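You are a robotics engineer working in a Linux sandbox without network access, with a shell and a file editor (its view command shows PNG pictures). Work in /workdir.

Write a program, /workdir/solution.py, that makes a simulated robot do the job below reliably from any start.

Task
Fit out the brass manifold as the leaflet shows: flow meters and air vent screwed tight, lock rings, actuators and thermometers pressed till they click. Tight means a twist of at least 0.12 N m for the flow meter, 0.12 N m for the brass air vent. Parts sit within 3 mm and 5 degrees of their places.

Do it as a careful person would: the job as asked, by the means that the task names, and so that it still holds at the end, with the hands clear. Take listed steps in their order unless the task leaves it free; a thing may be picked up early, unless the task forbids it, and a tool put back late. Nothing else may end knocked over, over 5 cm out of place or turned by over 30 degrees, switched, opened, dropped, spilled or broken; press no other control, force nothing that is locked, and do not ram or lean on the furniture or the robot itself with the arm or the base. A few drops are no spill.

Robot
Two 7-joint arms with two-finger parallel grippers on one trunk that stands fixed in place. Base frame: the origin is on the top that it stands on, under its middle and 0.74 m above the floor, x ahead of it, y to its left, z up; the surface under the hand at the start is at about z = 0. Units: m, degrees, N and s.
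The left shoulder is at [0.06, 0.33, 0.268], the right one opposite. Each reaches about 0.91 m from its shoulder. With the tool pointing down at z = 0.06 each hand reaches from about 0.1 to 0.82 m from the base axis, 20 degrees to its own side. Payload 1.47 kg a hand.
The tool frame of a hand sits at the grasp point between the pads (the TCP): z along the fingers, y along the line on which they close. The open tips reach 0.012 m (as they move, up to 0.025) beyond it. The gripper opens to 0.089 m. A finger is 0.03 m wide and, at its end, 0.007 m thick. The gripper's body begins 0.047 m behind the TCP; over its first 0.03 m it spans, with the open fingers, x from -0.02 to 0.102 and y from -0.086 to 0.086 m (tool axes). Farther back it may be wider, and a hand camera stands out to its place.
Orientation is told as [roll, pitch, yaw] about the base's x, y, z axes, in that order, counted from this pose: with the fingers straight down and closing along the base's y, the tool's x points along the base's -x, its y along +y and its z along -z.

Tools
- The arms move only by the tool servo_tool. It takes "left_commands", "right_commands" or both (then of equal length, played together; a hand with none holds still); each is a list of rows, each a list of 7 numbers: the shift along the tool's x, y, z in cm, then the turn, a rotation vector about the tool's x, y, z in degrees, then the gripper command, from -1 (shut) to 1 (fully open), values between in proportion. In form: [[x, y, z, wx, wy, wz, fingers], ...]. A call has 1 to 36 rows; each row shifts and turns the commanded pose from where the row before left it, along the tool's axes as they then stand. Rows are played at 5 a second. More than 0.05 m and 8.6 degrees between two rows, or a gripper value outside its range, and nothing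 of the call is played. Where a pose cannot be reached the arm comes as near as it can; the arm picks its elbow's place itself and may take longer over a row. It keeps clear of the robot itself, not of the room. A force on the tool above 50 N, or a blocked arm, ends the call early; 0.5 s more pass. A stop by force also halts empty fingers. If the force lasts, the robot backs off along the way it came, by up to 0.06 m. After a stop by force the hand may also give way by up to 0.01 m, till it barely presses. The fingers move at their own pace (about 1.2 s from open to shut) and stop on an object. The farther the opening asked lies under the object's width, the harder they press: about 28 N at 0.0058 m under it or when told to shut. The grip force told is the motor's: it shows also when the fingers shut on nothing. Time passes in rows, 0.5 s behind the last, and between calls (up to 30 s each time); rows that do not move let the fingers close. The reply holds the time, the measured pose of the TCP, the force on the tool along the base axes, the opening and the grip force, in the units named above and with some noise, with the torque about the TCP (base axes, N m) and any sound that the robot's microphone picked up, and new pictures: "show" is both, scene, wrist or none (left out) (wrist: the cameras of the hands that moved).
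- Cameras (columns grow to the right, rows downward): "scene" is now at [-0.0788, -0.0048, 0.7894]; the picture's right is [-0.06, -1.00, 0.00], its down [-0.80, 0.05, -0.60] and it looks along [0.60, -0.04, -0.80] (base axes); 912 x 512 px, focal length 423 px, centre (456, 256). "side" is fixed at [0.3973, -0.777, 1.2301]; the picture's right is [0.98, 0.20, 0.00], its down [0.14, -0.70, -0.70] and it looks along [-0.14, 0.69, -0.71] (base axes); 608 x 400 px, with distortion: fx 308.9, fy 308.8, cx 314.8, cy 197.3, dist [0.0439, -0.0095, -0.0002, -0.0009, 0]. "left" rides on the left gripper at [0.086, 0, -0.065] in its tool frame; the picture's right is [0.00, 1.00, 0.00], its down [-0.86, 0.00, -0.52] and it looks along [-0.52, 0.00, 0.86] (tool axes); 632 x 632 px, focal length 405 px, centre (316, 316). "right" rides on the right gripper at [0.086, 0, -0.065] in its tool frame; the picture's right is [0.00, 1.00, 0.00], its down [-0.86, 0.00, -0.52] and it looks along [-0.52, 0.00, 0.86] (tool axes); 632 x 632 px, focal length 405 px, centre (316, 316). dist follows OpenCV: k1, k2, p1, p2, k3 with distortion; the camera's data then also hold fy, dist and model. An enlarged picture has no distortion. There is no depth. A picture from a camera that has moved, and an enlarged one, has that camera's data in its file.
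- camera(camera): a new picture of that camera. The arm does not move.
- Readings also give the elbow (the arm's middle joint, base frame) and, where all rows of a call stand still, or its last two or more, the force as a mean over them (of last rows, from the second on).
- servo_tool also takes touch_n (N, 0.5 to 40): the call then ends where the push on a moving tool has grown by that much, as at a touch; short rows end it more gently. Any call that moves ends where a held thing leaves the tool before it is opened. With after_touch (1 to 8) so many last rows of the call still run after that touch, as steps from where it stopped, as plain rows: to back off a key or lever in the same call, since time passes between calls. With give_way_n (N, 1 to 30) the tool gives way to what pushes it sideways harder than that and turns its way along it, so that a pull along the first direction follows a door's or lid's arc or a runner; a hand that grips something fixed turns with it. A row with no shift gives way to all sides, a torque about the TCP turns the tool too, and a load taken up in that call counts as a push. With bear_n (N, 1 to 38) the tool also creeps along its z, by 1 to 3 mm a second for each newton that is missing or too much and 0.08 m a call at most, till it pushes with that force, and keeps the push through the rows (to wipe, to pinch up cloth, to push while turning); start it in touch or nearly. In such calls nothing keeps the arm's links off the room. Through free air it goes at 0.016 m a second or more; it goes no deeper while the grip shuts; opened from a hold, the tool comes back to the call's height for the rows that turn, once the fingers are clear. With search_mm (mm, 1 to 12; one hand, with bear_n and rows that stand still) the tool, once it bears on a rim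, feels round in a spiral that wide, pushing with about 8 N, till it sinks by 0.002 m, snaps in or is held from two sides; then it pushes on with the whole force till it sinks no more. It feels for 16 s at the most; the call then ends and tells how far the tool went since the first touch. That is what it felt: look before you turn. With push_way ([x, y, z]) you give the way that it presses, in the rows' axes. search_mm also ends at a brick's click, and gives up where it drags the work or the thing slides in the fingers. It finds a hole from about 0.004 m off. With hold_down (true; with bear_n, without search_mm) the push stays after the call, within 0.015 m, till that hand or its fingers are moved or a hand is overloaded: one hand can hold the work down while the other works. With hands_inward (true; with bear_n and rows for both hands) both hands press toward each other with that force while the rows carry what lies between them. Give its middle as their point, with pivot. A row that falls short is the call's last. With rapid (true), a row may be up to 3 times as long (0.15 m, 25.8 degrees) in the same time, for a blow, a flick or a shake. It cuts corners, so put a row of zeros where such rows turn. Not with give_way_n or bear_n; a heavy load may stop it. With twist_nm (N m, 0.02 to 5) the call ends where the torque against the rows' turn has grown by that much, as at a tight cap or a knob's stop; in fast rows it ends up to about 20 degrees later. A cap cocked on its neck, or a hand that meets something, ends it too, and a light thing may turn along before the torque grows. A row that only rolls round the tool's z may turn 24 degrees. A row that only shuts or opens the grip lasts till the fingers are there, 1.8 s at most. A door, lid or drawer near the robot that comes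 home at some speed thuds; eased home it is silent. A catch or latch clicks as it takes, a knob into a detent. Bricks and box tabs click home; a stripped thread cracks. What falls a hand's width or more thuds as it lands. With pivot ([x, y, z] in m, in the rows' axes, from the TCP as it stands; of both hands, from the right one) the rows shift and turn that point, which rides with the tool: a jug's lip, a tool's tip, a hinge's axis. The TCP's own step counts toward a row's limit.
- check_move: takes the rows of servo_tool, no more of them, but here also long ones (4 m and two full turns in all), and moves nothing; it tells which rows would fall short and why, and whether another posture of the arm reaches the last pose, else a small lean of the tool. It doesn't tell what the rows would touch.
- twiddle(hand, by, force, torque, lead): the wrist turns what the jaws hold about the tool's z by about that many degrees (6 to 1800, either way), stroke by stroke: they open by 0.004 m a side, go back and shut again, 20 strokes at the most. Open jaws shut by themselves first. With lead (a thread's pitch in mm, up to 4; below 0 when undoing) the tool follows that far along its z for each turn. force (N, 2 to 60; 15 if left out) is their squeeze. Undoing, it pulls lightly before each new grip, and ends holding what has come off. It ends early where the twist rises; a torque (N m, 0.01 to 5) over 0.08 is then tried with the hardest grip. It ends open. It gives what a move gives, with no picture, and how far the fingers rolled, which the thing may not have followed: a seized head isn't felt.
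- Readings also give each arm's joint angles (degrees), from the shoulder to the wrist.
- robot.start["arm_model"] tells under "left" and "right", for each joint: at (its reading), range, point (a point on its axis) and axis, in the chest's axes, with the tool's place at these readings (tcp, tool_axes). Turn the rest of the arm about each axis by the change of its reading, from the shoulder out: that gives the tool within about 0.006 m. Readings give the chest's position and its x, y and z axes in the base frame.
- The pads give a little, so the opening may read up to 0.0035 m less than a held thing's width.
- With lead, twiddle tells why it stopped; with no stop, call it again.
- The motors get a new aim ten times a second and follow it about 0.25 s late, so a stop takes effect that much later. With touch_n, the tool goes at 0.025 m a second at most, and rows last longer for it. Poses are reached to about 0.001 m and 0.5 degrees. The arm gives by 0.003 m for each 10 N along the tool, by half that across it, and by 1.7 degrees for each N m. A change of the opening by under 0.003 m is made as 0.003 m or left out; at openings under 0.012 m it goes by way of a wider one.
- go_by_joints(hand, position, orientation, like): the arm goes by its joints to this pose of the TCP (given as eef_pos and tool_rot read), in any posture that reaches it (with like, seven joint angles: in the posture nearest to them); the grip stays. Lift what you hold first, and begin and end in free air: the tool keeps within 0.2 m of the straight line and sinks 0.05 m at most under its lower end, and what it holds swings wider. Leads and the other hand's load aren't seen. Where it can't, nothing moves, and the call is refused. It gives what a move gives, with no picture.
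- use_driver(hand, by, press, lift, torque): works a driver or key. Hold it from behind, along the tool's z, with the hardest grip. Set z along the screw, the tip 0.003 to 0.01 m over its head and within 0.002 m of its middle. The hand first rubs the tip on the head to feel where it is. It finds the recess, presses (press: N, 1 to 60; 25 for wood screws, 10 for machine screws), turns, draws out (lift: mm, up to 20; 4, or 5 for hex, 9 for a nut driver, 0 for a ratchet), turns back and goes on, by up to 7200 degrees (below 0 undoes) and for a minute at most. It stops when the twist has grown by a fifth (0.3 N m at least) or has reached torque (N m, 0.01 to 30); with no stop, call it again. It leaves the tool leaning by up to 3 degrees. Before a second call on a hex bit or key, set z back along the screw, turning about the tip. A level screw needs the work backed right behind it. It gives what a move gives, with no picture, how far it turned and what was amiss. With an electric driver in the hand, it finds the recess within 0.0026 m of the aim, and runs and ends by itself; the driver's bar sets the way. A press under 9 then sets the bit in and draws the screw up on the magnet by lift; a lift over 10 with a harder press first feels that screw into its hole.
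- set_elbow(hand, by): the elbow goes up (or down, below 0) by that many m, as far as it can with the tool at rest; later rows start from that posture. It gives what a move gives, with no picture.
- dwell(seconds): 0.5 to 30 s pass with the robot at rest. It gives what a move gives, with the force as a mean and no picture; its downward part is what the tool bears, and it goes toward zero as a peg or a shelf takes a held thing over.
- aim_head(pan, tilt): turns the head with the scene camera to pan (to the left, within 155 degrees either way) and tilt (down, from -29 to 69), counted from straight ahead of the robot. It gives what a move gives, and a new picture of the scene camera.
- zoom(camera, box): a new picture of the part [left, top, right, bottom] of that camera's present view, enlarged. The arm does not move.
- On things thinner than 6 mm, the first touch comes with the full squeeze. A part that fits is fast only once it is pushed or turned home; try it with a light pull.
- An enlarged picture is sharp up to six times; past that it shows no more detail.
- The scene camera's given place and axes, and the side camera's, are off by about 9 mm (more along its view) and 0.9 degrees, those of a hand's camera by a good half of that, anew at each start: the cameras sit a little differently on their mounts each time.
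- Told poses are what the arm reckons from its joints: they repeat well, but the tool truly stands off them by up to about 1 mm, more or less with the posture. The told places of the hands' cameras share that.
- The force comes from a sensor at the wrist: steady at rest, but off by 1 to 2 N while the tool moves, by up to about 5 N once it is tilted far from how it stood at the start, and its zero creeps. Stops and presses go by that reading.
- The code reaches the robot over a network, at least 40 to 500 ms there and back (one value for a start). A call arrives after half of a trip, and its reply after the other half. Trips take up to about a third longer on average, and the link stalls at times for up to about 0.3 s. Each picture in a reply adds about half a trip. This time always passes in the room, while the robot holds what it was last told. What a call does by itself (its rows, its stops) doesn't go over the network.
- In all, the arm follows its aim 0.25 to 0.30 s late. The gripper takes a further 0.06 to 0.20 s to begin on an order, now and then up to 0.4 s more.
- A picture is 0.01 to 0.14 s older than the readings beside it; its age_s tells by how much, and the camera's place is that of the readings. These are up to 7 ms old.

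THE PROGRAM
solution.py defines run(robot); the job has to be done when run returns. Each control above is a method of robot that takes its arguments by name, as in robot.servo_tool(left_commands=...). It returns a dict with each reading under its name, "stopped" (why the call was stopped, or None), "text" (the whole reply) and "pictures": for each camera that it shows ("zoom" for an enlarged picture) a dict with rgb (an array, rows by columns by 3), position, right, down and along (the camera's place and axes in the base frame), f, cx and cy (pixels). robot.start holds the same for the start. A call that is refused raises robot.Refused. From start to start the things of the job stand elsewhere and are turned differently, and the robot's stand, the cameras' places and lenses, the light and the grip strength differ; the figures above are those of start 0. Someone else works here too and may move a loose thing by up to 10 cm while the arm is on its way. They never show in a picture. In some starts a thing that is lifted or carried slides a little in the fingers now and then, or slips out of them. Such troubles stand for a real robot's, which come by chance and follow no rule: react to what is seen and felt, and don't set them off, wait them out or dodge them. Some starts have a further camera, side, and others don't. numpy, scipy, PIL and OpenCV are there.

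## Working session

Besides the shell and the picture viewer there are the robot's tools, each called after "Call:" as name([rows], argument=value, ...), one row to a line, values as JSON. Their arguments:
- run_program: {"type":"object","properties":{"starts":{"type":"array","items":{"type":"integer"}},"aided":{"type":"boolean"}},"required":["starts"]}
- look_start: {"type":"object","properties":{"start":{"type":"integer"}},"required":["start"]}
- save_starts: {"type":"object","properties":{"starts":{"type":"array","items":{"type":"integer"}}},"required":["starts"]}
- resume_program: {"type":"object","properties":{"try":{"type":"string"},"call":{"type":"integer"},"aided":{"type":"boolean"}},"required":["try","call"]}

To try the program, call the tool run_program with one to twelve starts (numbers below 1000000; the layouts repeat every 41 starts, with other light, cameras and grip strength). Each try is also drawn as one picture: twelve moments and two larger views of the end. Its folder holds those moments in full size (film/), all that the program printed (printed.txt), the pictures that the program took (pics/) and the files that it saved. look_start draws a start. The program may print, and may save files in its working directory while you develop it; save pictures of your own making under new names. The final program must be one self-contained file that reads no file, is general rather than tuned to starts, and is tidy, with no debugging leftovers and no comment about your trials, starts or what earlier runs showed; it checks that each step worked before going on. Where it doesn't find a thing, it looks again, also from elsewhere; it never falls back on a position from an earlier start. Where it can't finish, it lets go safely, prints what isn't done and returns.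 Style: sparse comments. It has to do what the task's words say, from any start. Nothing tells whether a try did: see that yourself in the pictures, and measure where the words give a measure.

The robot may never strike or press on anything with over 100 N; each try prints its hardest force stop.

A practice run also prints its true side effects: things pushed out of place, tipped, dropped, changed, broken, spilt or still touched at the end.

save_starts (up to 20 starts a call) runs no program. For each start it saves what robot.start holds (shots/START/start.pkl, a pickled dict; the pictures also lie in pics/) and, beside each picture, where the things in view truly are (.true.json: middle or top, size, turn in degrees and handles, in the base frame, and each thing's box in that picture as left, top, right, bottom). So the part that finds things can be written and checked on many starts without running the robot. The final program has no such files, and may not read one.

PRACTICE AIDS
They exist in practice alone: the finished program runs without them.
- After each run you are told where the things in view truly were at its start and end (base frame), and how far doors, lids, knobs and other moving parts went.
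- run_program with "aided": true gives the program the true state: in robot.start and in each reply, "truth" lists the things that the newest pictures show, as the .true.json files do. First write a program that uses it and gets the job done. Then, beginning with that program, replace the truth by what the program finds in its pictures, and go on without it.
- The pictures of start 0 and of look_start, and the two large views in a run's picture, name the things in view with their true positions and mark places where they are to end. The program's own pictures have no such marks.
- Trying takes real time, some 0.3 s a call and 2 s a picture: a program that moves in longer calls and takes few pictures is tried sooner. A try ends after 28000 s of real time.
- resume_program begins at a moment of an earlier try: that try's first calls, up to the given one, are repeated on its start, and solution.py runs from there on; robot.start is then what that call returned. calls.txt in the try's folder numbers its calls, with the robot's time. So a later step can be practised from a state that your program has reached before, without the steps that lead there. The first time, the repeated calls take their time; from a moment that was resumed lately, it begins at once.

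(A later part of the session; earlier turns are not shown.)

```bash
cd /workdir; ls; ls src dev; wc -l src/*; cat src/a_geom.py src/b_kit.py
```

```text
__pycache__
dev
pics
runs
shots
solution.py
src
src_v1
src_v2
start0
v
dev:
ba1.py
base.py
build.sh
cases.pkl
e1.py
e2.py
e3.py
e4.py
ed.py
fit.py
geo1.py
geo2.py
geo3.py
kin.py
lib.py
overlay.py
p1.py
p2.py
p3.py
p4.py
rec.py
s1.py
s2.py
sheet.py
t2.py
t3.py
t4.py
tri.py
v1.py
v2.py
z_dev.py
z_drop.py

src:
a_geom.py
b_kit.py
c_view.py
d_world.py
e_arm.py
f_job.py
  227 src/a_geom.py
  113 src/b_kit.py
  175 src/c_view.py
  211 src/d_world.py
  383 src/e_arm.py
  362 src/f_job.py
 1471 total
"""Fits out the brass manifold: flow meters, lock rings, air vent, actuators and thermometers."""
import collections
import contextlib
import functools
import itertools

import cv2
import numpy as np
from scipy.spatial.transform import Rotation

HANDS = ('left', 'right')
UP = np.array([0.0, 0.0, 1.0])
STILL = np.zeros(6)
DOWNWARD = np.diag([-1.0, 1.0, -1.0])
PAINTS = ('red', 'blue', 'white', 'black', 'brass')


# ---------------------------------------------------------------- geometry

def unit(v):
    return v / np.maximum(np.linalg.norm(v, axis=-1, keepdims=True), 1e-9)


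def turn(vector):
    return cv2.Rodrigues(np.array(vector, float))[0]


def turn_of(matrix):
    return Rotation.from_matrix(matrix).as_rotvec()


def wrap(angle):
    return (angle + np.pi) % (2 * np.pi) - np.pi


def bearing(v):
    return np.arctan2(v[1], v[0])


def angle_between(a, b):
    return np.degrees(np.arccos(np.clip(unit(a) @ unit(b), -1, 1)))


def swing_onto(a, b):
    """The least turn that takes direction a to direction b."""
    return turn(unit(np.cross(a, b)) * np.radians(angle_between(a, b)))


def grid(*spans):
    """All combinations of steps over the given (half width, step) spans."""
    ticks = [np.arange(-round(half / step), round(half / step) + 1) * step for half, step in spans]
    return np.stack(np.meshgrid(*ticks), -1).reshape(-1, len(spans))


class Frame:
    def __init__(self, p=(0, 0, 0), R=np.eye(3)):
        self.p, self.R = np.array(p, float), np.array(R, float)

    def __call__(self, points):
        return np.asarray(points) @ self.R.T + self.p

    def __mul__(self, other):
        return Frame(self(other.p), self.R @ other.R)

    def local(self, points):
        return (np.asarray(points) - self.p) @ self.R

    def inverse(self):
        return Frame(-self.p @ self.R, self.R.T)

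    def shifted(self, by):
        return Frame(self.p + by, self.R)

    def nudged(self, x, pivot=None):
        """Turned by x[3:6] about the pivot or its origin, then shifted by x[:3], all in the outer axes."""
        pivot, R = self.p if pivot is None else pivot, turn(x[3:6])
        return Frame(pivot + R @ (self.p - pivot) + x[:3], R @ self.R)

    @property
    def axis(self):
        return self.R[:, 2]

    @property
    def tilt(self):
        return angle_between(self.axis, UP)


class Box:
    def __init__(self, xs, ys, zs):
        self.lo, self.hi = np.sort(np.array([xs, ys, zs], float)).T / 1000
        self.middle = (self.lo + self.hi) / 2
        self.size = np.linalg.norm(self.hi - self.middle)

    def distance(self, points):
        d = np.abs(points - self.middle) - (self.hi - self.middle)
        return np.linalg.norm(np.maximum(d, 0), axis=-1) + np.minimum(d.max(-1), 0)

    def shell(self, step):
        ticks = [np.linspace(a, b, int((b - a) / step) + 2) for a, b in zip(self.lo, self.hi)]
        points = np.stack(np.meshgrid(*ticks), -1).reshape(-1, 3)
        return points[self.distance(points) > -1e-6]


class Label:
    """A flat rectangle."""

    def __init__(self, length, width):
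        self.half = np.array([length, width, 0]) / 2000

    def outline(self, eye):
        points, tangents = [], []
        for along, side in itertools.product((0, 1), (-1, 1)):
            way, across = np.eye(3)[along], np.eye(3)[1 - along]
            steps = np.arange(0.002 - self.half[along], self.half[along] - 0.001, 0.0015)
            points.append(side * across * self.half + np.outer(steps, way))
            tangents.append(np.tile(way, (len(steps), 1)))
        return np.vstack(points), np.vstack(tangents)


class Group:
    """Several (shape, frame) members that are looked for as one."""

    def __init__(self, members):
        self.members = members

    def outline(self, eye):
        lines = [(frame, *shape.outline(frame.local(eye))) for shape, frame in self.members]
        return np.vstack([frame(p) for frame, p, _ in lines]), np.vstack([t @ frame.R.T for frame, _, t in lines])

    def patches(self, eye):
        return np.zeros((0, 3)), np.zeros(0, int)


class Lathe:
    """A round body. Rows are (z, radius, paint up to the next row) in mm, from the foot round to the top."""

    def __init__(self, *rows, soft=()):
        self.profile = np.array([row[:2] for row in rows], float) / 1000
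        self.paint = [PAINTS.index(row[2]) if row[2] else -1 for row in rows[:-1]]
        self.soft = soft
        self.height, self.radius = self.profile.max(0)
        self.middle = UP * (self.height + self.profile[:, 0].min()) / 2
        self.size = np.hypot(self.height - self.middle[2], self.radius)
        self.surface = self.skin(0.003)
        self.hull = np.vstack([self.surface[0]] + [r * spokes(24) + z * UP for z, r in self.profile])

    def distance(self, points):
        z, r = points[..., 2], np.hypot(points[..., 0], points[..., 1])
        nearest, inside = np.inf, False
        for (z0, r0), (z1, r1) in zip(self.profile, self.profile[1:]):
            t = np.clip(((z - z0) * (z1 - z0) + (r - r0) * (r1 - r0)) / ((z1 - z0) ** 2 + (r1 - r0) ** 2), 0, 1)
            nearest = np.minimum(nearest, np.hypot(z - z0 - t * (z1 - z0), r - r0 - t * (r1 - r0)))
            if z0 != z1:
                inside = inside ^ (((z > z0) != (z > z1)) & (r < r0 + t * (r1 - r0)))
        return np.where(inside, -nearest, nearest)

    def skin(self, step):
        """Points on the surface, their normals and their paints."""
        points, normals, paints = [], [], []
        for a, b, paint in zip(self.profile, self.profile[1:], self.paint):
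            n = max(1, round(np.linalg.norm(b - a) / step))
            dz, dr = unit(b - a)
            for z, r in a + np.outer((np.arange(n) + 0.5) / n, b - a):
                out = spokes(max(6, round(2 * np.pi * r / step)))
                points.append(r * out + z * UP)
                normals.append(dz * out - dr * UP)
                paints += [paint] * len(out)
        return np.vstack(points), np.vstack(normals), np.array(paints)

    def patches(self, eye):
        """Painted points that face the eye, and their paints."""
        points, normals, paints = self.surface
        facing = np.flatnonzero((np.sum(normals * unit(eye - points), 1) > 0.3) & (paints >= 0))
        facing = facing[::len(facing) // 150 + 1]
        facing = facing[self.shows(points[facing], eye)]
        return points[facing], paints[facing]

    def shows(self, points, eye):
        steps = np.r_[0.0015, 0.003:2 * self.size:0.003]
        rays = points[:, None] + steps[:, None] * unit(eye - points)[:, None]
        return self.distance(rays).min(1) > -0.0003

    def outline(self, eye, step=0.002):
        """Points and tangents of the rims and silhouette lines that show from the eye."""
        points, tangents = [], []
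        slopes = np.diff(self.profile, axis=0)
        for i, (z, r) in enumerate(self.profile[:-1]):
            out = spokes(max(16, round(2 * np.pi * r / step)))
            if i in self.soft or r == 0:
                facing = [dz * (out @ eye - r) - dr * (eye[2] - z) > 0 for dz, dr in slopes[[max(i - 1, 0), i]]]
                out = out[facing[0] != facing[1]]
            points.append(r * out + z * UP)
            tangents.append(out[:, [1, 0, 2]] * [-1, 1, 0])
        away = max(np.hypot(*eye[:2]), 1e-6)
        for (z0, r0), (z1, r1) in zip(self.profile, self.profile[1:]):
            if z1 - z0 < 0.0015:
                continue
            cosine = (r0 + (r1 - r0) / (z1 - z0) * (eye[2] - z0)) / away
            n = max(1, round((z1 - z0) / step))
            for side in (-1, 1) if abs(cosine) < 0.9 else ():
                a = bearing(eye) + side * np.arccos(cosine)
                out = np.array([np.cos(a), np.sin(a), 0])
                line = (r1 - r0) * out + (z1 - z0) * UP
                points.append(r0 * out + z0 * UP + np.outer((np.arange(n) + 0.5) / n, line))
                tangents.append(np.tile(unit(line), (n, 1)))
        points, tangents = np.vstack(points), np.vstack(tangents)
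        keep = self.shows(points, eye)
        return points[keep], tangents[keep]


def spokes(n):
    a = (np.arange(n) + 0.5) * 2 * np.pi / n
    return np.stack([np.cos(a), np.sin(a), 0 * a], 1)


def gap(points, solids, limit=0.03):
    """Distance from each point to the nearest of the (shape, frame) solids, up to the limit."""
    flat = points.reshape(-1, 3)
    best = np.full(len(flat), float(limit))
    for shape, frame in solids:
        d = flat - frame(shape.middle)
        near = np.flatnonzero(np.einsum('ij,ij->i', d, d) < (shape.size + limit) ** 2)
        if len(near):
            best[near] = np.minimum(best[near], shape.distance(frame.local(flat[near])))
    return best.reshape(points.shape[:-1])


# ---------------------------------------------------------------- the kit, in mm and in the axes of its board

def at(x, y, z):
    return Frame(np.array([x, y, z]) / 1000)


class Kind:
    """A sort of part. Heights on it are counted from its foot."""

    def __init__(self, name, shape, paint, clarity, grip, seat, crown=None, racked=None, lies=()):
        self.name, self.shape, self.paint = name, shape, PAINTS.index(paint)
        self.clarity = clarity  # the score of a good match in a picture
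        self.width, self.pinch, *self.band = np.array(grip) / 1000
        self.entry, self.rest, self.home = np.array(seat) / 1000  # the foot meets the seat, rests in it, is fast
        self.screwed = crown is None
        self.crown = crown and np.array(crown) / 1000  # opening and height at which finger tips press it down
        self.racked = racked and racked / 1000
        self.lies = lies  # rises of its axis, in degrees, at which it stays put on a floor


def thermometer(paint):
    shape = Lathe((0, 0, ''), (0, 3.8, ''), (18, 3.8, paint), (18, 18.6, paint), (20, 20.3, paint), (31.4, 20.4, paint),
                  (32.3, 18.8, paint), (32.5, 17.1, 'white'), (32.5, 0, ''), soft=(2, 3, 4, 5, 6))
    return Kind(paint + ' thermometer', shape, paint, 0.82, grip=(40.8, 26, 20, 31.4), seat=(109, 104, 91), crown=(26, 32.5),
                racked=20, lies=(47, 0, -90))


METER = Kind('flow meter',
             Lathe((0, 0, 'brass'), (0, 7.5, 'brass'), (11.5, 7.5, 'black'), (11.5, 12.6, 'black'), (27.2, 12.6, 'black'),
                   (27.5, 8.2, 'white'), (60.9, 8.2, 'red'), (63.4, 8.1, 'white'), (65.7, 8, 'white'), (69.3, 5, 'white'),
                   (69.3, 0, ''), soft=(8,)),
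             'white', 0.62, grip=(25.6, 25, 11.5, 27.2), seat=(101.5, 97.5, 90.3), racked=15, lies=(90, -3))
RING = Kind('lock ring',
            Lathe((0, 9.3, 'red'), (0, 13.4, 'red'), (13.2, 13.4, 'red'), (14, 12.6, 'red'), (14, 8.6, 'red'), (0, 9.3, ''),
                  soft=(2, 3)),
            'red', 0.76, grip=(26.8, 8.5, 0, 13.2), seat=(160, 119, 117.3), crown=(18, 14), lies=(90, 0))
VENT = Kind('air vent',
            Lathe((0, 0, 'brass'), (0, 7.5, 'brass'), (11.5, 7.5, 'brass'), (11.5, 11, 'brass'), (17.8, 11, 'brass'),
                  (17.8, 17.4, 'brass'), (44, 17.4, 'brass'), (46, 18.8, 'brass'), (51, 18.6, 'brass'), (53, 17.3, 'brass'),
                  (53.2, 4.7, 'black'), (62.8, 4.7, 'black'), (62.8, 0, ''), soft=(2, 3, 4, 6, 7, 8, 9)),
            'brass', 0.55, grip=(37.6, 33, 18, 51), seat=(101.5, 95.5, 90.3), racked=15, lies=(90, 2))
ACTUATOR = Kind('actuator',
                Lathe((0, 0, ''), (0, 20.7, ''), (14.2, 21.5, 'white'), (44.6, 21.4, 'white'), (48.3, 19, 'white'),
                      (50.8, 10, 'blue'), (53.9, 10, 'blue'), (53.9, 0, ''), soft=(3, 4)),
                'white', 0.77, grip=(42.8, 28, 14, 44.6), seat=(107.5, 96, 94), crown=(24, 50.5), lies=(90, 0, -90))
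RED_THERMOMETER, BLUE_THERMOMETER = thermometer('red'), thermometer('blue')
KINDS = (METER, RING, VENT, ACTUATOR, RED_THERMOMETER, BLUE_THERMOMETER)

FLOW, RETURN, LOOPS, VENT_PORT, WELLS = -55, 55, (-50, 0, 50), 116, -116
LEAFLET = ([(METER, FLOW, y) for y in LOOPS[::-1]] + [(RING, FLOW, y) for y in LOOPS[::-1]] + [(VENT, FLOW, VENT_PORT)]
           + [(ACTUATOR, RETURN, y) for y in LOOPS] + [(RED_THERMOMETER, FLOW, WELLS), (BLUE_THERMOMETER, RETURN, WELLS)])

PORT = Lathe((-12, 15, ''), (0, 15, ''), (0, 8.3, ''), (-12, 8.3, ''), soft=(0,))
VALVE = Lathe((-18, 14, ''), (-3.3, 14, ''), (0, 11.5, ''), (0, 0, ''), soft=(0,))
WELL = Lathe((-20, 11, ''), (0, 11, ''), (0, 4.5, ''), (-20, 4.5, ''), soft=(0,))
SEATS = ([(PORT, at(FLOW, y, 101.4)) for y in LOOPS + (VENT_PORT,)] + [(VALVE, at(RETURN, y, 107.5)) for y in LOOPS]
         + [(WELL, at(x, WELLS, 109.1)) for x in (FLOW, RETURN)])
LABELS = [(Label(26, 16), at(x, -90, 89.5)) for x in (FLOW, RETURN)]

TABLE = Box((-600, 300), (-600, 600), (-40, 0))
BOARD = Box((-140, 140), (-380, 380), (0, 12))
PLATE = Box((-95, 95), (-155, 155), (0, 16))
GROUND = [TABLE, BOARD, PLATE]
RACKS = [Box((-110, 110), (-250, -210), (0, 26)), Box((-30, 90), (295, 335), (0, 38))]
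FLOORS = [(box, Frame()) for box in GROUND + RACKS]
BARS = [Box((x - 17, x + 17), (-135, 145), (55, 89)) for x in (FLOW, RETURN)]
FITTINGS = ([Box((x - 20, x + 20), (-162, -135), (52, 92)) for x in (FLOW, RETURN)]
            + [Box((x - 12, x + 12), (-62, 62), (16, 55)) for x in (FLOW, RETURN)]
            + [Box((-90, 90), (y - 11, y + 11), (16, 55)) for y in (-85, 85)])
FIXTURES = FLOORS + [(box, Frame()) for box in BARS + FITTINGS] + SEATS


class LeafletZone:
    """The room on the robot's side of the board that the leaning leaflet may take up."""
    middle, size = np.array([-0.3, 0, 0.13]), 0.42

    @staticmethod
    def distance(points):
        x, y, z = np.moveaxis(points, -1, 0)
        return np.max([(x + 0.15 + 0.6 * z) / 1.17, z - 0.27, np.abs(y) - 0.35, -0.47 - x], axis=0)


def floor_under(point):
    return max(box.hi[2] for box, _ in FLOORS if box is TABLE or box.distance(point * [1, 1, 0] + 0.001 * UP) < 0)


def perches(kind):
    """Where on the manifold a part may stand after a fall."""
    flats = [at(x, y, 89.5) for x in (FLOW, RETURN) for y in (-85, -25, 25, 85)]
    return flats + [at(x, y, 1000 * kind.rest) for other, x, y in LEAFLET if other is kind]


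def footings(kind, point):
    """Heights at which a part's foot may stand over this point."""
    heights = {floor_under(point)} | {perch.p[2] for perch in perches(kind) if np.abs(perch.p - point)[:2].max() < 0.02}
    return heights | {kind.racked} if kind.racked and floor_under(point) > PLATE.hi[2] else heights


def grounded(kind, frame, way):
    """The part slid a little to or fro along the way, till it just touches the floor."""
    shifts = np.outer(np.arange(0.015, -0.015, -0.0005), unit(way))
    free = gap(frame(kind.shape.hull[::2]) + shifts[:, None], FLOORS).min(1) > -0.0003
    return frame if free[0] else frame.shifted(shifts[free.argmax() or -1])


def resting(kind, spot, rise, step=15):
    """A part on the floor, its middle over the spot and its axis rising by so many degrees, headed every way in turn."""
    for heading in range(0, 360, step if abs(rise) < 90 else 360):
        R = turn(UP * np.radians(heading)) @ turn([0, np.radians(90 - rise), 0])
        lowest = (kind.shape.hull @ R[2]).min()
        yield Frame((spot - R @ kind.shape.middle) * [1, 1, 0] + UP * (floor_under(spot) - lowest), R)
```

```bash
cd /workdir; cat src/c_view.py src/d_world.py
```

```text
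# ---------------------------------------------------------------- pictures

def soft_step(x):
    return 1 / (1 + np.exp(-np.clip(x, -30, 30)))


class View:
    """A hand camera's picture, the camera's frame, and the (shape, frame) solids of the hand in the camera's axes."""

    def __init__(self, picture, camera, hand):
        self.rgb, self.camera, self.hand = picture['rgb'], camera, hand
        self.focal, self.centre = picture['f'], np.array([picture['cx'], picture['cy']]) - 0.5
        self.image = cv2.GaussianBlur(self.rgb.astype('f4'), (0, 0), 0.7)
        self.size = np.array(self.rgb.shape[1::-1])
        self.edge_maps, self.paints = {}, None

    def lens(self, points):
        return self.centre + self.focal * points[..., :2] / np.maximum(points[..., 2:], 1e-3)

    def pixels(self, points):
        return self.lens(self.camera.local(points))

    def on_level(self, pixels, z):
        rays = np.c_[(pixels - self.centre) / self.focal, np.ones(len(pixels))] @ self.camera.R.T
        return self.camera.p + rays * (z - self.camera.p[2]) / np.minimum(rays[:, 2:], -1e-3)

    def shows(self, points, solids, camera=None):
        camera = camera or self.camera
        uv = self.lens(camera.local(points))
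        keep = np.all((uv > 4) & (uv < self.size - 5), -1)
        if keep.any():
            ways = camera.p - points[keep]
            steps = np.arange(0.002, np.clip(np.linalg.norm(ways, axis=1).max() - 0.03, 0.01, 0.5), 0.004)
            rays = points[keep][:, None] + steps[:, None] * unit(ways)[:, None]
            solids = [solid for solid in solids if solid[0] not in GROUND]
            keep[keep] = gap(rays, solids + [(s, camera * f) for s, f in self.hand], 0).min(1) > -0.0004
        return keep

    def sample(self, image, uv, *layer):
        u, v = np.moveaxis(np.clip(np.rint(uv), 0, self.size - 1).astype(int), -1, 0)
        return image[(v, u, *layer)]

    def tints(self):
        """Brightness, redness and blueness, as logarithms."""
        r, g, b = cv2.split(np.log(self.image + 8))
        return np.dstack([(r + g + b) / 3, r - g, b - g])

    def sort_paints(self, wood):
        light, redness, blueness = cv2.split(self.tints() - np.float32(wood))
        red = soft_step((redness - 0.3) / 0.05) * soft_step((blueness + 0.22) / 0.04)
        blue = soft_step((blueness - redness - 0.65) / 0.08)
        plain = (1 - red) * (1 - blue)
        white = plain * soft_step((blueness - redness - 0.13) / 0.03) * soft_step((light + 0.65) / 0.1)
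        black = plain * soft_step((-0.75 - light) / 0.1)
        brass = plain * soft_step((-0.1 - blueness) / 0.04)
        self.paints = np.dstack([red, blue, white, black, brass])

    def edge_map(self, spread):
        """For eight directions, how plainly an edge runs across that direction near each pixel."""
        if spread not in self.edge_maps:
            image = cv2.GaussianBlur(np.log(self.image + 20), (0, 0), 0.7)
            gx, gy = (cv2.Sobel(image, -1, *d, scale=1 / 8) for d in ((1, 0), (0, 1)))
            xx, xy, yy = (cv2.transform(g, np.ones((1, 3), 'f4')) for g in (gx * gx, gx * gy, gy * gy))
            layers = []
            for a in np.arange(8) * np.pi / 4:
                lead = (xx - yy) * float(np.cos(a)) + xy * float(2 * np.sin(a))
                power = np.maximum(2 * lead - (xx + yy), 0)
                layer = cv2.dilate(power / (power + 0.05 ** 2), np.ones((2 * spread - 1,) * 2))
                layers.append(cv2.GaussianBlur(layer, (0, 0), spread))
            self.edge_maps[spread] = np.dstack(layers)
        return self.edge_maps[spread]

    def edges_near(self, uv, normals, reach):
        """Offset along each normal to the strongest edge nearby, and a weight for it."""
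        t = np.arange(-reach - 1, reach + 1.01, 0.5)
        along = normals[:, ::-1] * [-1, 1]
        profile = 0
        for side in (-1, 0, 1):
            spots = (uv[:, None] + t[:, None] * normals[:, None] + side * along[:, None]).astype('f4')
            profile += cv2.remap(self.image, spots, None, cv2.INTER_LINEAR, borderMode=cv2.BORDER_REPLICATE) / 3
        slope = np.linalg.norm(profile[:, 2:] - profile[:, :-2], axis=2)
        before, here, after, t = slope[:, :-2], slope[:, 1:-1], slope[:, 2:], t[2:-2]
        peaks = np.where((here > before) & (here >= after), here * np.exp(-(t / reach) ** 2), 0)
        best = np.arange(len(uv)), peaks.argmax(1)
        bend = np.minimum(before[best] - 2 * here[best] + after[best], -1e-6)
        contrast = (here[best] / (profile.mean((1, 2)) + 20)) ** 2
        weight = np.where(peaks[best] > 0, contrast / (contrast + 0.08 ** 2), 0)
        return t[best[1]] + np.clip(0.25 * (before[best] - after[best]) / bend, -0.5, 0.5), weight


class Sighting:
    """A shape in one view, among solids that may hide it. place(x) gives the frames of the camera and the shape."""

    def __init__(self, view, shape, place, solids):
        self.view, self.shape, self.place, self.solids = view, shape, place, solids

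    def trace(self, x):
        camera, frame = self.place(x)
        points, tangents = self.shape.outline(frame.local(camera.p))
        patches, paints = self.shape.patches(frame.local(camera.p))
        keep = self.view.shows(frame(np.vstack([points, patches])), self.solids, camera)
        lined, painted = keep[:len(points)], keep[len(points):]
        self.points, self.tangents, self.share = points[lined], tangents[lined], lined.mean()
        self.patches, self.paints = patches[painted], paints[painted]
        return len(self.points) >= 20

    def pixels(self, x, points):
        camera, frame = self.place(x)
        return self.view.lens((camera.inverse() * frame)(points))

    def slopes(self, x, points):
        uv = self.pixels(x, points)
        return uv, np.stack([(self.pixels(x + d, points) - uv) / 1e-5 for d in np.eye(len(x)) * 1e-5], -1)

    def normals(self, x):
        way = self.pixels(x, self.points + 1e-4 * self.tangents) - self.pixels(x, self.points)
        return unit(way)[:, ::-1] * [1, -1]

    def paint_score(self, uv):
        if not len(self.paints):
            return 1.0
        weights = np.bincount(self.paints)[self.paints] ** -0.5
        return self.view.sample(self.view.paints, uv, self.paints) @ weights / weights.sum()

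    def scan(self, x, offsets, spread):
        """The best of x + offsets by the picture's edges and paints, and its score."""
        if not self.trace(x):
            return x, 0.0
        n, normals = len(self.points), self.normals(x)
        layer = np.rint(np.arctan2(normals[:, 1], normals[:, 0]) * 8 / np.pi).astype(int) % 8
        uv, slopes = self.slopes(x, np.vstack([self.points, self.patches]))
        scores = []
        for batch in np.array_split(offsets, len(offsets) // 1000 + 1):
            moved = uv + np.tensordot(batch, slopes, (1, 2))
            edges = self.view.sample(self.view.edge_map(spread), moved[:, :n], layer).mean(-1)
            scores.append(edges * (0.2 + 0.8 * self.paint_score(moved[:, n:])))
        scores = np.concatenate(scores)
        return x + offsets[scores.argmax()], scores.max()

    def score(self, x):
        """How much of the outline lies on edges, and how well the paints agree."""
        if not self.trace(x):
            return 0.0, 0.0
        offset, weight = self.view.edges_near(self.pixels(x, self.points), self.normals(x), 2.5)
        return np.mean(weight * np.exp(-(offset / 1.6) ** 2)), self.paint_score(self.pixels(x, self.patches))


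def refine(sightings, x, sigma, reaches=(4, 3, 2, 2)):
    """Robust least squares on the outlines' edges, with a prior of zero +- sigma on the unknowns."""
    prior = np.diag(1 / np.square(sigma))
    sightings = [sighting for sighting in sightings if sighting.trace(x)]
    for reach in reaches if sightings else ():
        rows, misses = [], []
        for sighting in sightings:
            normals, (uv, slopes) = sighting.normals(x), sighting.slopes(x, sighting.points)
            rows.append(np.einsum('pi,pij->pj', normals, slopes))
            misses.append(sighting.view.edges_near(uv, normals, reach))
        A, (b, weight) = np.vstack(rows), np.hstack(misses)
        step = np.zeros(len(x))
        for scale in np.geomspace(reach, reach / 4, 5):
            B = A.T * weight / (1 + ((b - A @ step) / scale) ** 2) / 2
            step = np.linalg.solve(B @ A + prior, B @ b - prior @ x)
        x = x + step
    return x


def offsets(x=0, y=0, z=0, rx=0, ry=0, rz=0, step=1, turn_step=1):
    """A grid of nudges, given by half widths and steps in mm and degrees."""
    return grid(*[(half / 1000, step / 1000) for half in (x, y, z)], *[np.radians([half, turn_step]) for half in (rx, ry, rz)])


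def spread(mm, degrees):
    return np.r_[np.broadcast_to(mm, 3) / 1000, np.radians(np.broadcast_to(degrees, 3))]


# ---------------------------------------------------------------- what is where

CLEAR, FOUND, STILL_THERE = 0.8, 0.6, 0.5
LEANING = (20, -20, 45, -45, 65)


class Setback(Exception):
    """A step didn't go as planned; the job looks again and tries anew."""


class DeadEnd(Setback):
    """A setback that more goes will hardly mend."""


class Part:
    def __init__(self, kind, frame):
        self.kind, self.frame = kind, frame
        self.state = 'loose'  # or held, lost, seated, fast

    @property
    def middle(self):
        return self.frame(self.kind.shape.middle)


class World:
    def __init__(self):
        self.parts = []
        self.wood = np.array([4.9, 0.19, -0.32])

    def solids(self, without=None):
        placed = [part for part in self.parts if part.state not in ('held', 'lost') and part is not without]
        return FIXTURES + [(part.kind.shape, part.frame) for part in placed]

    def ceiling(self):
        return max(frame.p[2] + max(0, frame.axis[2] * shape.height) for shape, frame in self.solids() if isinstance(shape, Lathe))

    def of(self, state, kind=None):
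        return [part for part in self.parts if part.state == state and kind in (None, part.kind)]

    def balance(self, view):
        """Sorts the view's paints against the colour of the bare board."""
        points = np.c_[grid((0.13, 0.013), (0.37, 0.0185)), np.full(21 * 41, BOARD.hi[2])]
        points = points[PLATE.distance(points) > 0.005]
        points = points[view.shows(points, self.solids())]
        if len(points) > 20:
            self.wood = np.median(view.sample(view.tints(), view.pixels(points)), 0)
        view.sort_paints(self.wood)

    def manifold(self, view, place):
        members = SEATS + LABELS + [(part.kind.shape, part.frame) for part in self.of('fast')]
        return Sighting(view, Group(members), lambda x: (place(x), Frame()), self.solids())

    def align(self, view, wide=False):
        """The shift of the camera at which the manifold fits the picture, or None."""
        sighting = self.manifold(view, lambda x: view.camera.nudged(x, 0.1 * UP))
        if wide:
            x = sighting.scan(STILL, offsets(18, 18, rz=4, step=2, turn_step=1), 3)[0]
            x = sighting.scan(x, offsets(4, 4, 8, rz=1, step=1, turn_step=0.5), 2)[0]
            x = refine([sighting], x, spread(20, (1, 1, 5)), (5, 4, 3, 2, 2))
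        else:
            x = sighting.scan(STILL, offsets(2.5, 2.5, step=0.5), 1)[0]
            x = refine([sighting], x, spread((2, 2, 0.7), 0.02))
        return x if sighting.score(x)[0] > 0.4 and len(sighting.points) > 60 else None

    def guesses(self, view):
        """Frames of the kit that would explain a pair of red and blue patches as the bars' labels."""
        light, redness, blueness = cv2.split(view.tints())
        spots = []
        for mask in ((redness > 0.55) & (blueness > -0.55), blueness - redness > 0.2):
            count, _, stats, centres = cv2.connectedComponentsWithStats(mask.astype('u1'))
            points = view.on_level(centres[1:], LABELS[0][1].p[2])
            area = stats[1:, 4] * (view.camera.local(points)[:, 2] / view.focal) ** 2
            spots.append(points[(area > 1.5e-4) & (area < 7e-4)])
        pairs = [(abs(np.linalg.norm(blue - red) - 0.11), red, blue) for red, blue in itertools.product(*spots)]
        for miss, red, blue in sorted(pairs, key=lambda pair: pair[0])[:8]:
            if miss < 0.012:
                R = turn(UP * bearing(blue - red))
                yield Frame((red + blue) / 2 - R @ (LABELS[0][1].p + LABELS[1][1].p) / 2, R)

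    def sighting(self, view, kind, frame, without=None):
        pivot = frame(kind.shape.middle)
        return Sighting(view, kind.shape, lambda x: (view.camera, frame.nudged(x, pivot)), self.solids(without))

    def match(self, kind, sighting, x, sigma):
        """Refines a scanned part; gives its frame and how sure that is, 1 for a good match."""
        x = refine([sighting], x, sigma)
        edges, paints = sighting.score(x)
        return sighting.place(x)[1], edges * paints / kind.clarity

    def match_loose(self, view, kind, frame, part=None):
        """The same for a part near this frame: standing upright or, if that fits badly, lying or leaning anyhow."""
        ray, best = frame(kind.shape.middle) - view.camera.p, (frame, 0)
        for drop in sorted((z - frame.p[2] for z in footings(kind, frame.p)), key=abs):
            if frame.tilt < 8 and abs(drop) < 0.016 and best[1] < CLEAR:
                sighting = self.sighting(view, kind, Frame(frame.p + ray * drop / ray[2]), part)
                fit = self.match(kind, sighting, sighting.scan(STILL, offsets(6, 6), 2)[0], spread((10, 10, 0.3), 0.3))
                best = fit if fit[1] > best[1] else best
        if best[1] < CLEAR:
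            sighting = self.sighting(view, kind, frame, part)
            x = sighting.scan(STILL, offsets(4, 4, 0, 10, 10, 10, step=2, turn_step=5), 2)[0]
            frame = grounded(kind, self.match(kind, sighting, x, spread((10, 10, 3), (10, 10, 15)))[0], ray)
            fit = self.match(kind, self.sighting(view, kind, frame, part), STILL, spread((3, 3, 0.5), (2, 2, 5)))
            best = fit if fit[1] > best[1] + 0.15 else best
        return best

    def follow(self, view, part):
        """Measures a known part anew. True if it is there, False if not, None if it can't be seen."""
        sighting = self.sighting(view, part.kind, part.frame, part)
        if not sighting.trace(STILL) or sighting.share < 0.5:
            return None
        frame, sure = self.match_loose(view, part.kind, part.frame, part)
        if sure > STILL_THERE:
            part.frame = frame
        return bool(sure > STILL_THERE)

    def in_seat(self, view, part, seat, enough=STILL_THERE):
        """Measures the part anew if it shows in the seat, however deep or cocked, and tells whether it does."""
        kind, fits = part.kind, []
        for z in np.linspace(kind.home, min(kind.entry, kind.rest + 0.006), 4):
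            sighting = self.sighting(view, kind, Frame(np.r_[seat.p[:2], z]), part)
            x = sighting.scan(STILL, offsets(1, 1, 3, step=0.5), 2)[0]
            fits.append(self.match(kind, sighting, x, spread((0.3, 0.3, 5), (0.7, 0.7, 0.1))))
        if max(sure for _, sure in fits) < FOUND:
            for lean in offsets(rx=15, ry=15, turn_step=7.5):
                sighting = self.sighting(view, kind, seat.nudged(lean), part)
                x = sighting.scan(STILL, offsets(2, 2, 4, 3, 3, turn_step=3), 2)[0]
                fits.append(self.match(kind, sighting, x, spread((1, 1, 5), (4, 4, 0.1))))
        frame, sure = max(fits, key=lambda fit: fit[1])
        if sure < enough or np.linalg.norm((frame.p - seat.p)[:2]) > 0.005:
            return False
        part.frame = frame
        return True

    def leads(self, view, kind):
        """Places with the kind's paint that nothing known accounts for."""
        mask = (view.paints[..., kind.paint] > 0.5).astype('u1')
        for shape, frame in [(s, view.camera * f) for s, f in view.hand] + self.solids():
            if shape not in GROUND + RACKS:
                points = view.camera.local(frame(shape.hull if isinstance(shape, Lathe) else shape.shell(0.02)))
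                points = points[points[:, 2] > 0.02]
                if len(points) > 3:
                    cv2.fillConvexPoly(mask, cv2.convexHull(view.lens(points).astype('i4')), 0)
        v, u = np.nonzero(cv2.erode(mask, np.ones((2, 2))))
        points = view.on_level(np.c_[u, v], BOARD.hi[2] + 0.5 * kind.shape.height)
        points = points[BOARD.distance(points * [1, 1, 0]) < 0.05]
        cells, index = np.unique(np.rint(points[:, :2] / 0.025), axis=0, return_inverse=True)
        area = np.bincount(index.ravel(), (view.camera.local(points)[:, 2] / view.focal) ** 2, len(cells))
        return [np.r_[cell * 0.025, 0] for cell in cells[area > 3e-5]]

    def postures(self, view, kind, rises):
        """Frames to search round for a part of the kind with its axis at one of these rises."""
        spots = self.leads(view, kind)
        frames = [frame for spot in spots for rise in rises if rise < 90 for frame in resting(kind, spot, rise)]
        if 90 in rises:
            frames += [Frame(spot + z * UP) for spot in spots for z in footings(kind, spot) if z < 0.05] + perches(kind)
        return frames

    def vacant(self, kind, frame):
        solids = [solid for solid in self.solids() if solid not in FLOORS]
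        twins = [other for shape, other in solids if shape is kind.shape and np.linalg.norm(other.p - frame.p) < 0.01]
        return not twins and np.mean(gap(frame(kind.shape.hull), solids) < -0.003) < 0.15

    def search(self, view, kind, rises):
        """The frame at which a part of the kind that isn't yet known shows best, and how sure that is, the less if fallen."""
        sightings = [self.sighting(view, kind, frame) for frame in self.postures(view, kind, rises)]
        tries = [(*sighting.scan(STILL, offsets(20, 20, step=2.5), 3), sighting) for sighting in sightings]
        frames = [sighting.place(x)[1] for x, score, sighting in sorted(tries, key=lambda t: -t[1]) if score and sighting.share > 0.5]
        frames = itertools.islice((frame for frame in frames if self.vacant(kind, frame)), 10)
        fits = [self.match_loose(view, kind, frame) for frame in frames]
        doubt = 0.25 if rises is LEANING else 0.15
        fits = [(frame, sure - doubt * (frame.tilt > 3)) for frame, sure in fits if self.vacant(kind, frame)]
        return max(fits, key=lambda fit: fit[1], default=(None, 0))

    def way_out(self, part):
        """The least sideways shift after which the part can be lifted straight up from under the bars."""
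        path = part.frame(part.kind.shape.hull[::3]) + np.arange(0.01, 0.09, 0.01)[:, None, None] * UP
        solids = [solid for solid in self.solids(part) if solid not in FLOORS and part.frame.p[2] < 0.07]
        shifts = sorted(offsets(24, 24, step=6)[:, :3], key=np.linalg.norm)
        return next((shift for shift in shifts if gap(path + shift, solids).min() > -0.001), shifts[0])

    def clear_spots(self, part):
        """A few places on the board, apart from each other, with the most room round them."""
        spots = np.c_[grid((0.09, 0.01), (0.32, 0.01)), np.full(19 * 65, BOARD.hi[2] + 0.004)]
        room = gap(spots, [solid for solid in self.solids(part) if solid[0] not in (TABLE, BOARD)], 0.07)
        room = np.minimum(room, (BOARD.hi - np.abs(spots))[:, :2].min(1))
        while room.max() > 0.035:
            spot = spots[room.argmax()]
            room[np.linalg.norm(spots - spot, axis=1) < 0.07] = 0
            yield spot

    def missing(self, kind):
        return sum(step[0] is kind for step in LEAFLET) > sum(part.kind is kind and part.state != 'lost' for part in self.parts)

    def update(self, view, kinds=(), passes=1):
        """Follows the loose parts, then looks for those that are lost or, of the given kinds, not yet seen."""
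        for part in self.of('loose'):
            if self.follow(view, part) is False:
                part.state = 'lost'
        for kind in KINDS:
            while self.missing(kind) and (kind in kinds or self.of('lost', kind)):
                frame, sure = None, 0
                for rises in ({90}, set(kind.lies) - {90}, LEANING)[:passes]:
                    if sure < FOUND + 0.1:
                        frame, sure = max((frame, sure), self.search(view, kind, rises), key=lambda fit: fit[1])
                if sure < FOUND:
                    break
                lost = sorted(self.of('lost', kind), key=lambda part: np.linalg.norm(part.frame.p - frame.p))
                if lost:
                    lost[0].frame, lost[0].state = frame, 'loose'
                else:
                    self.parts.append(Part(kind, frame))
```

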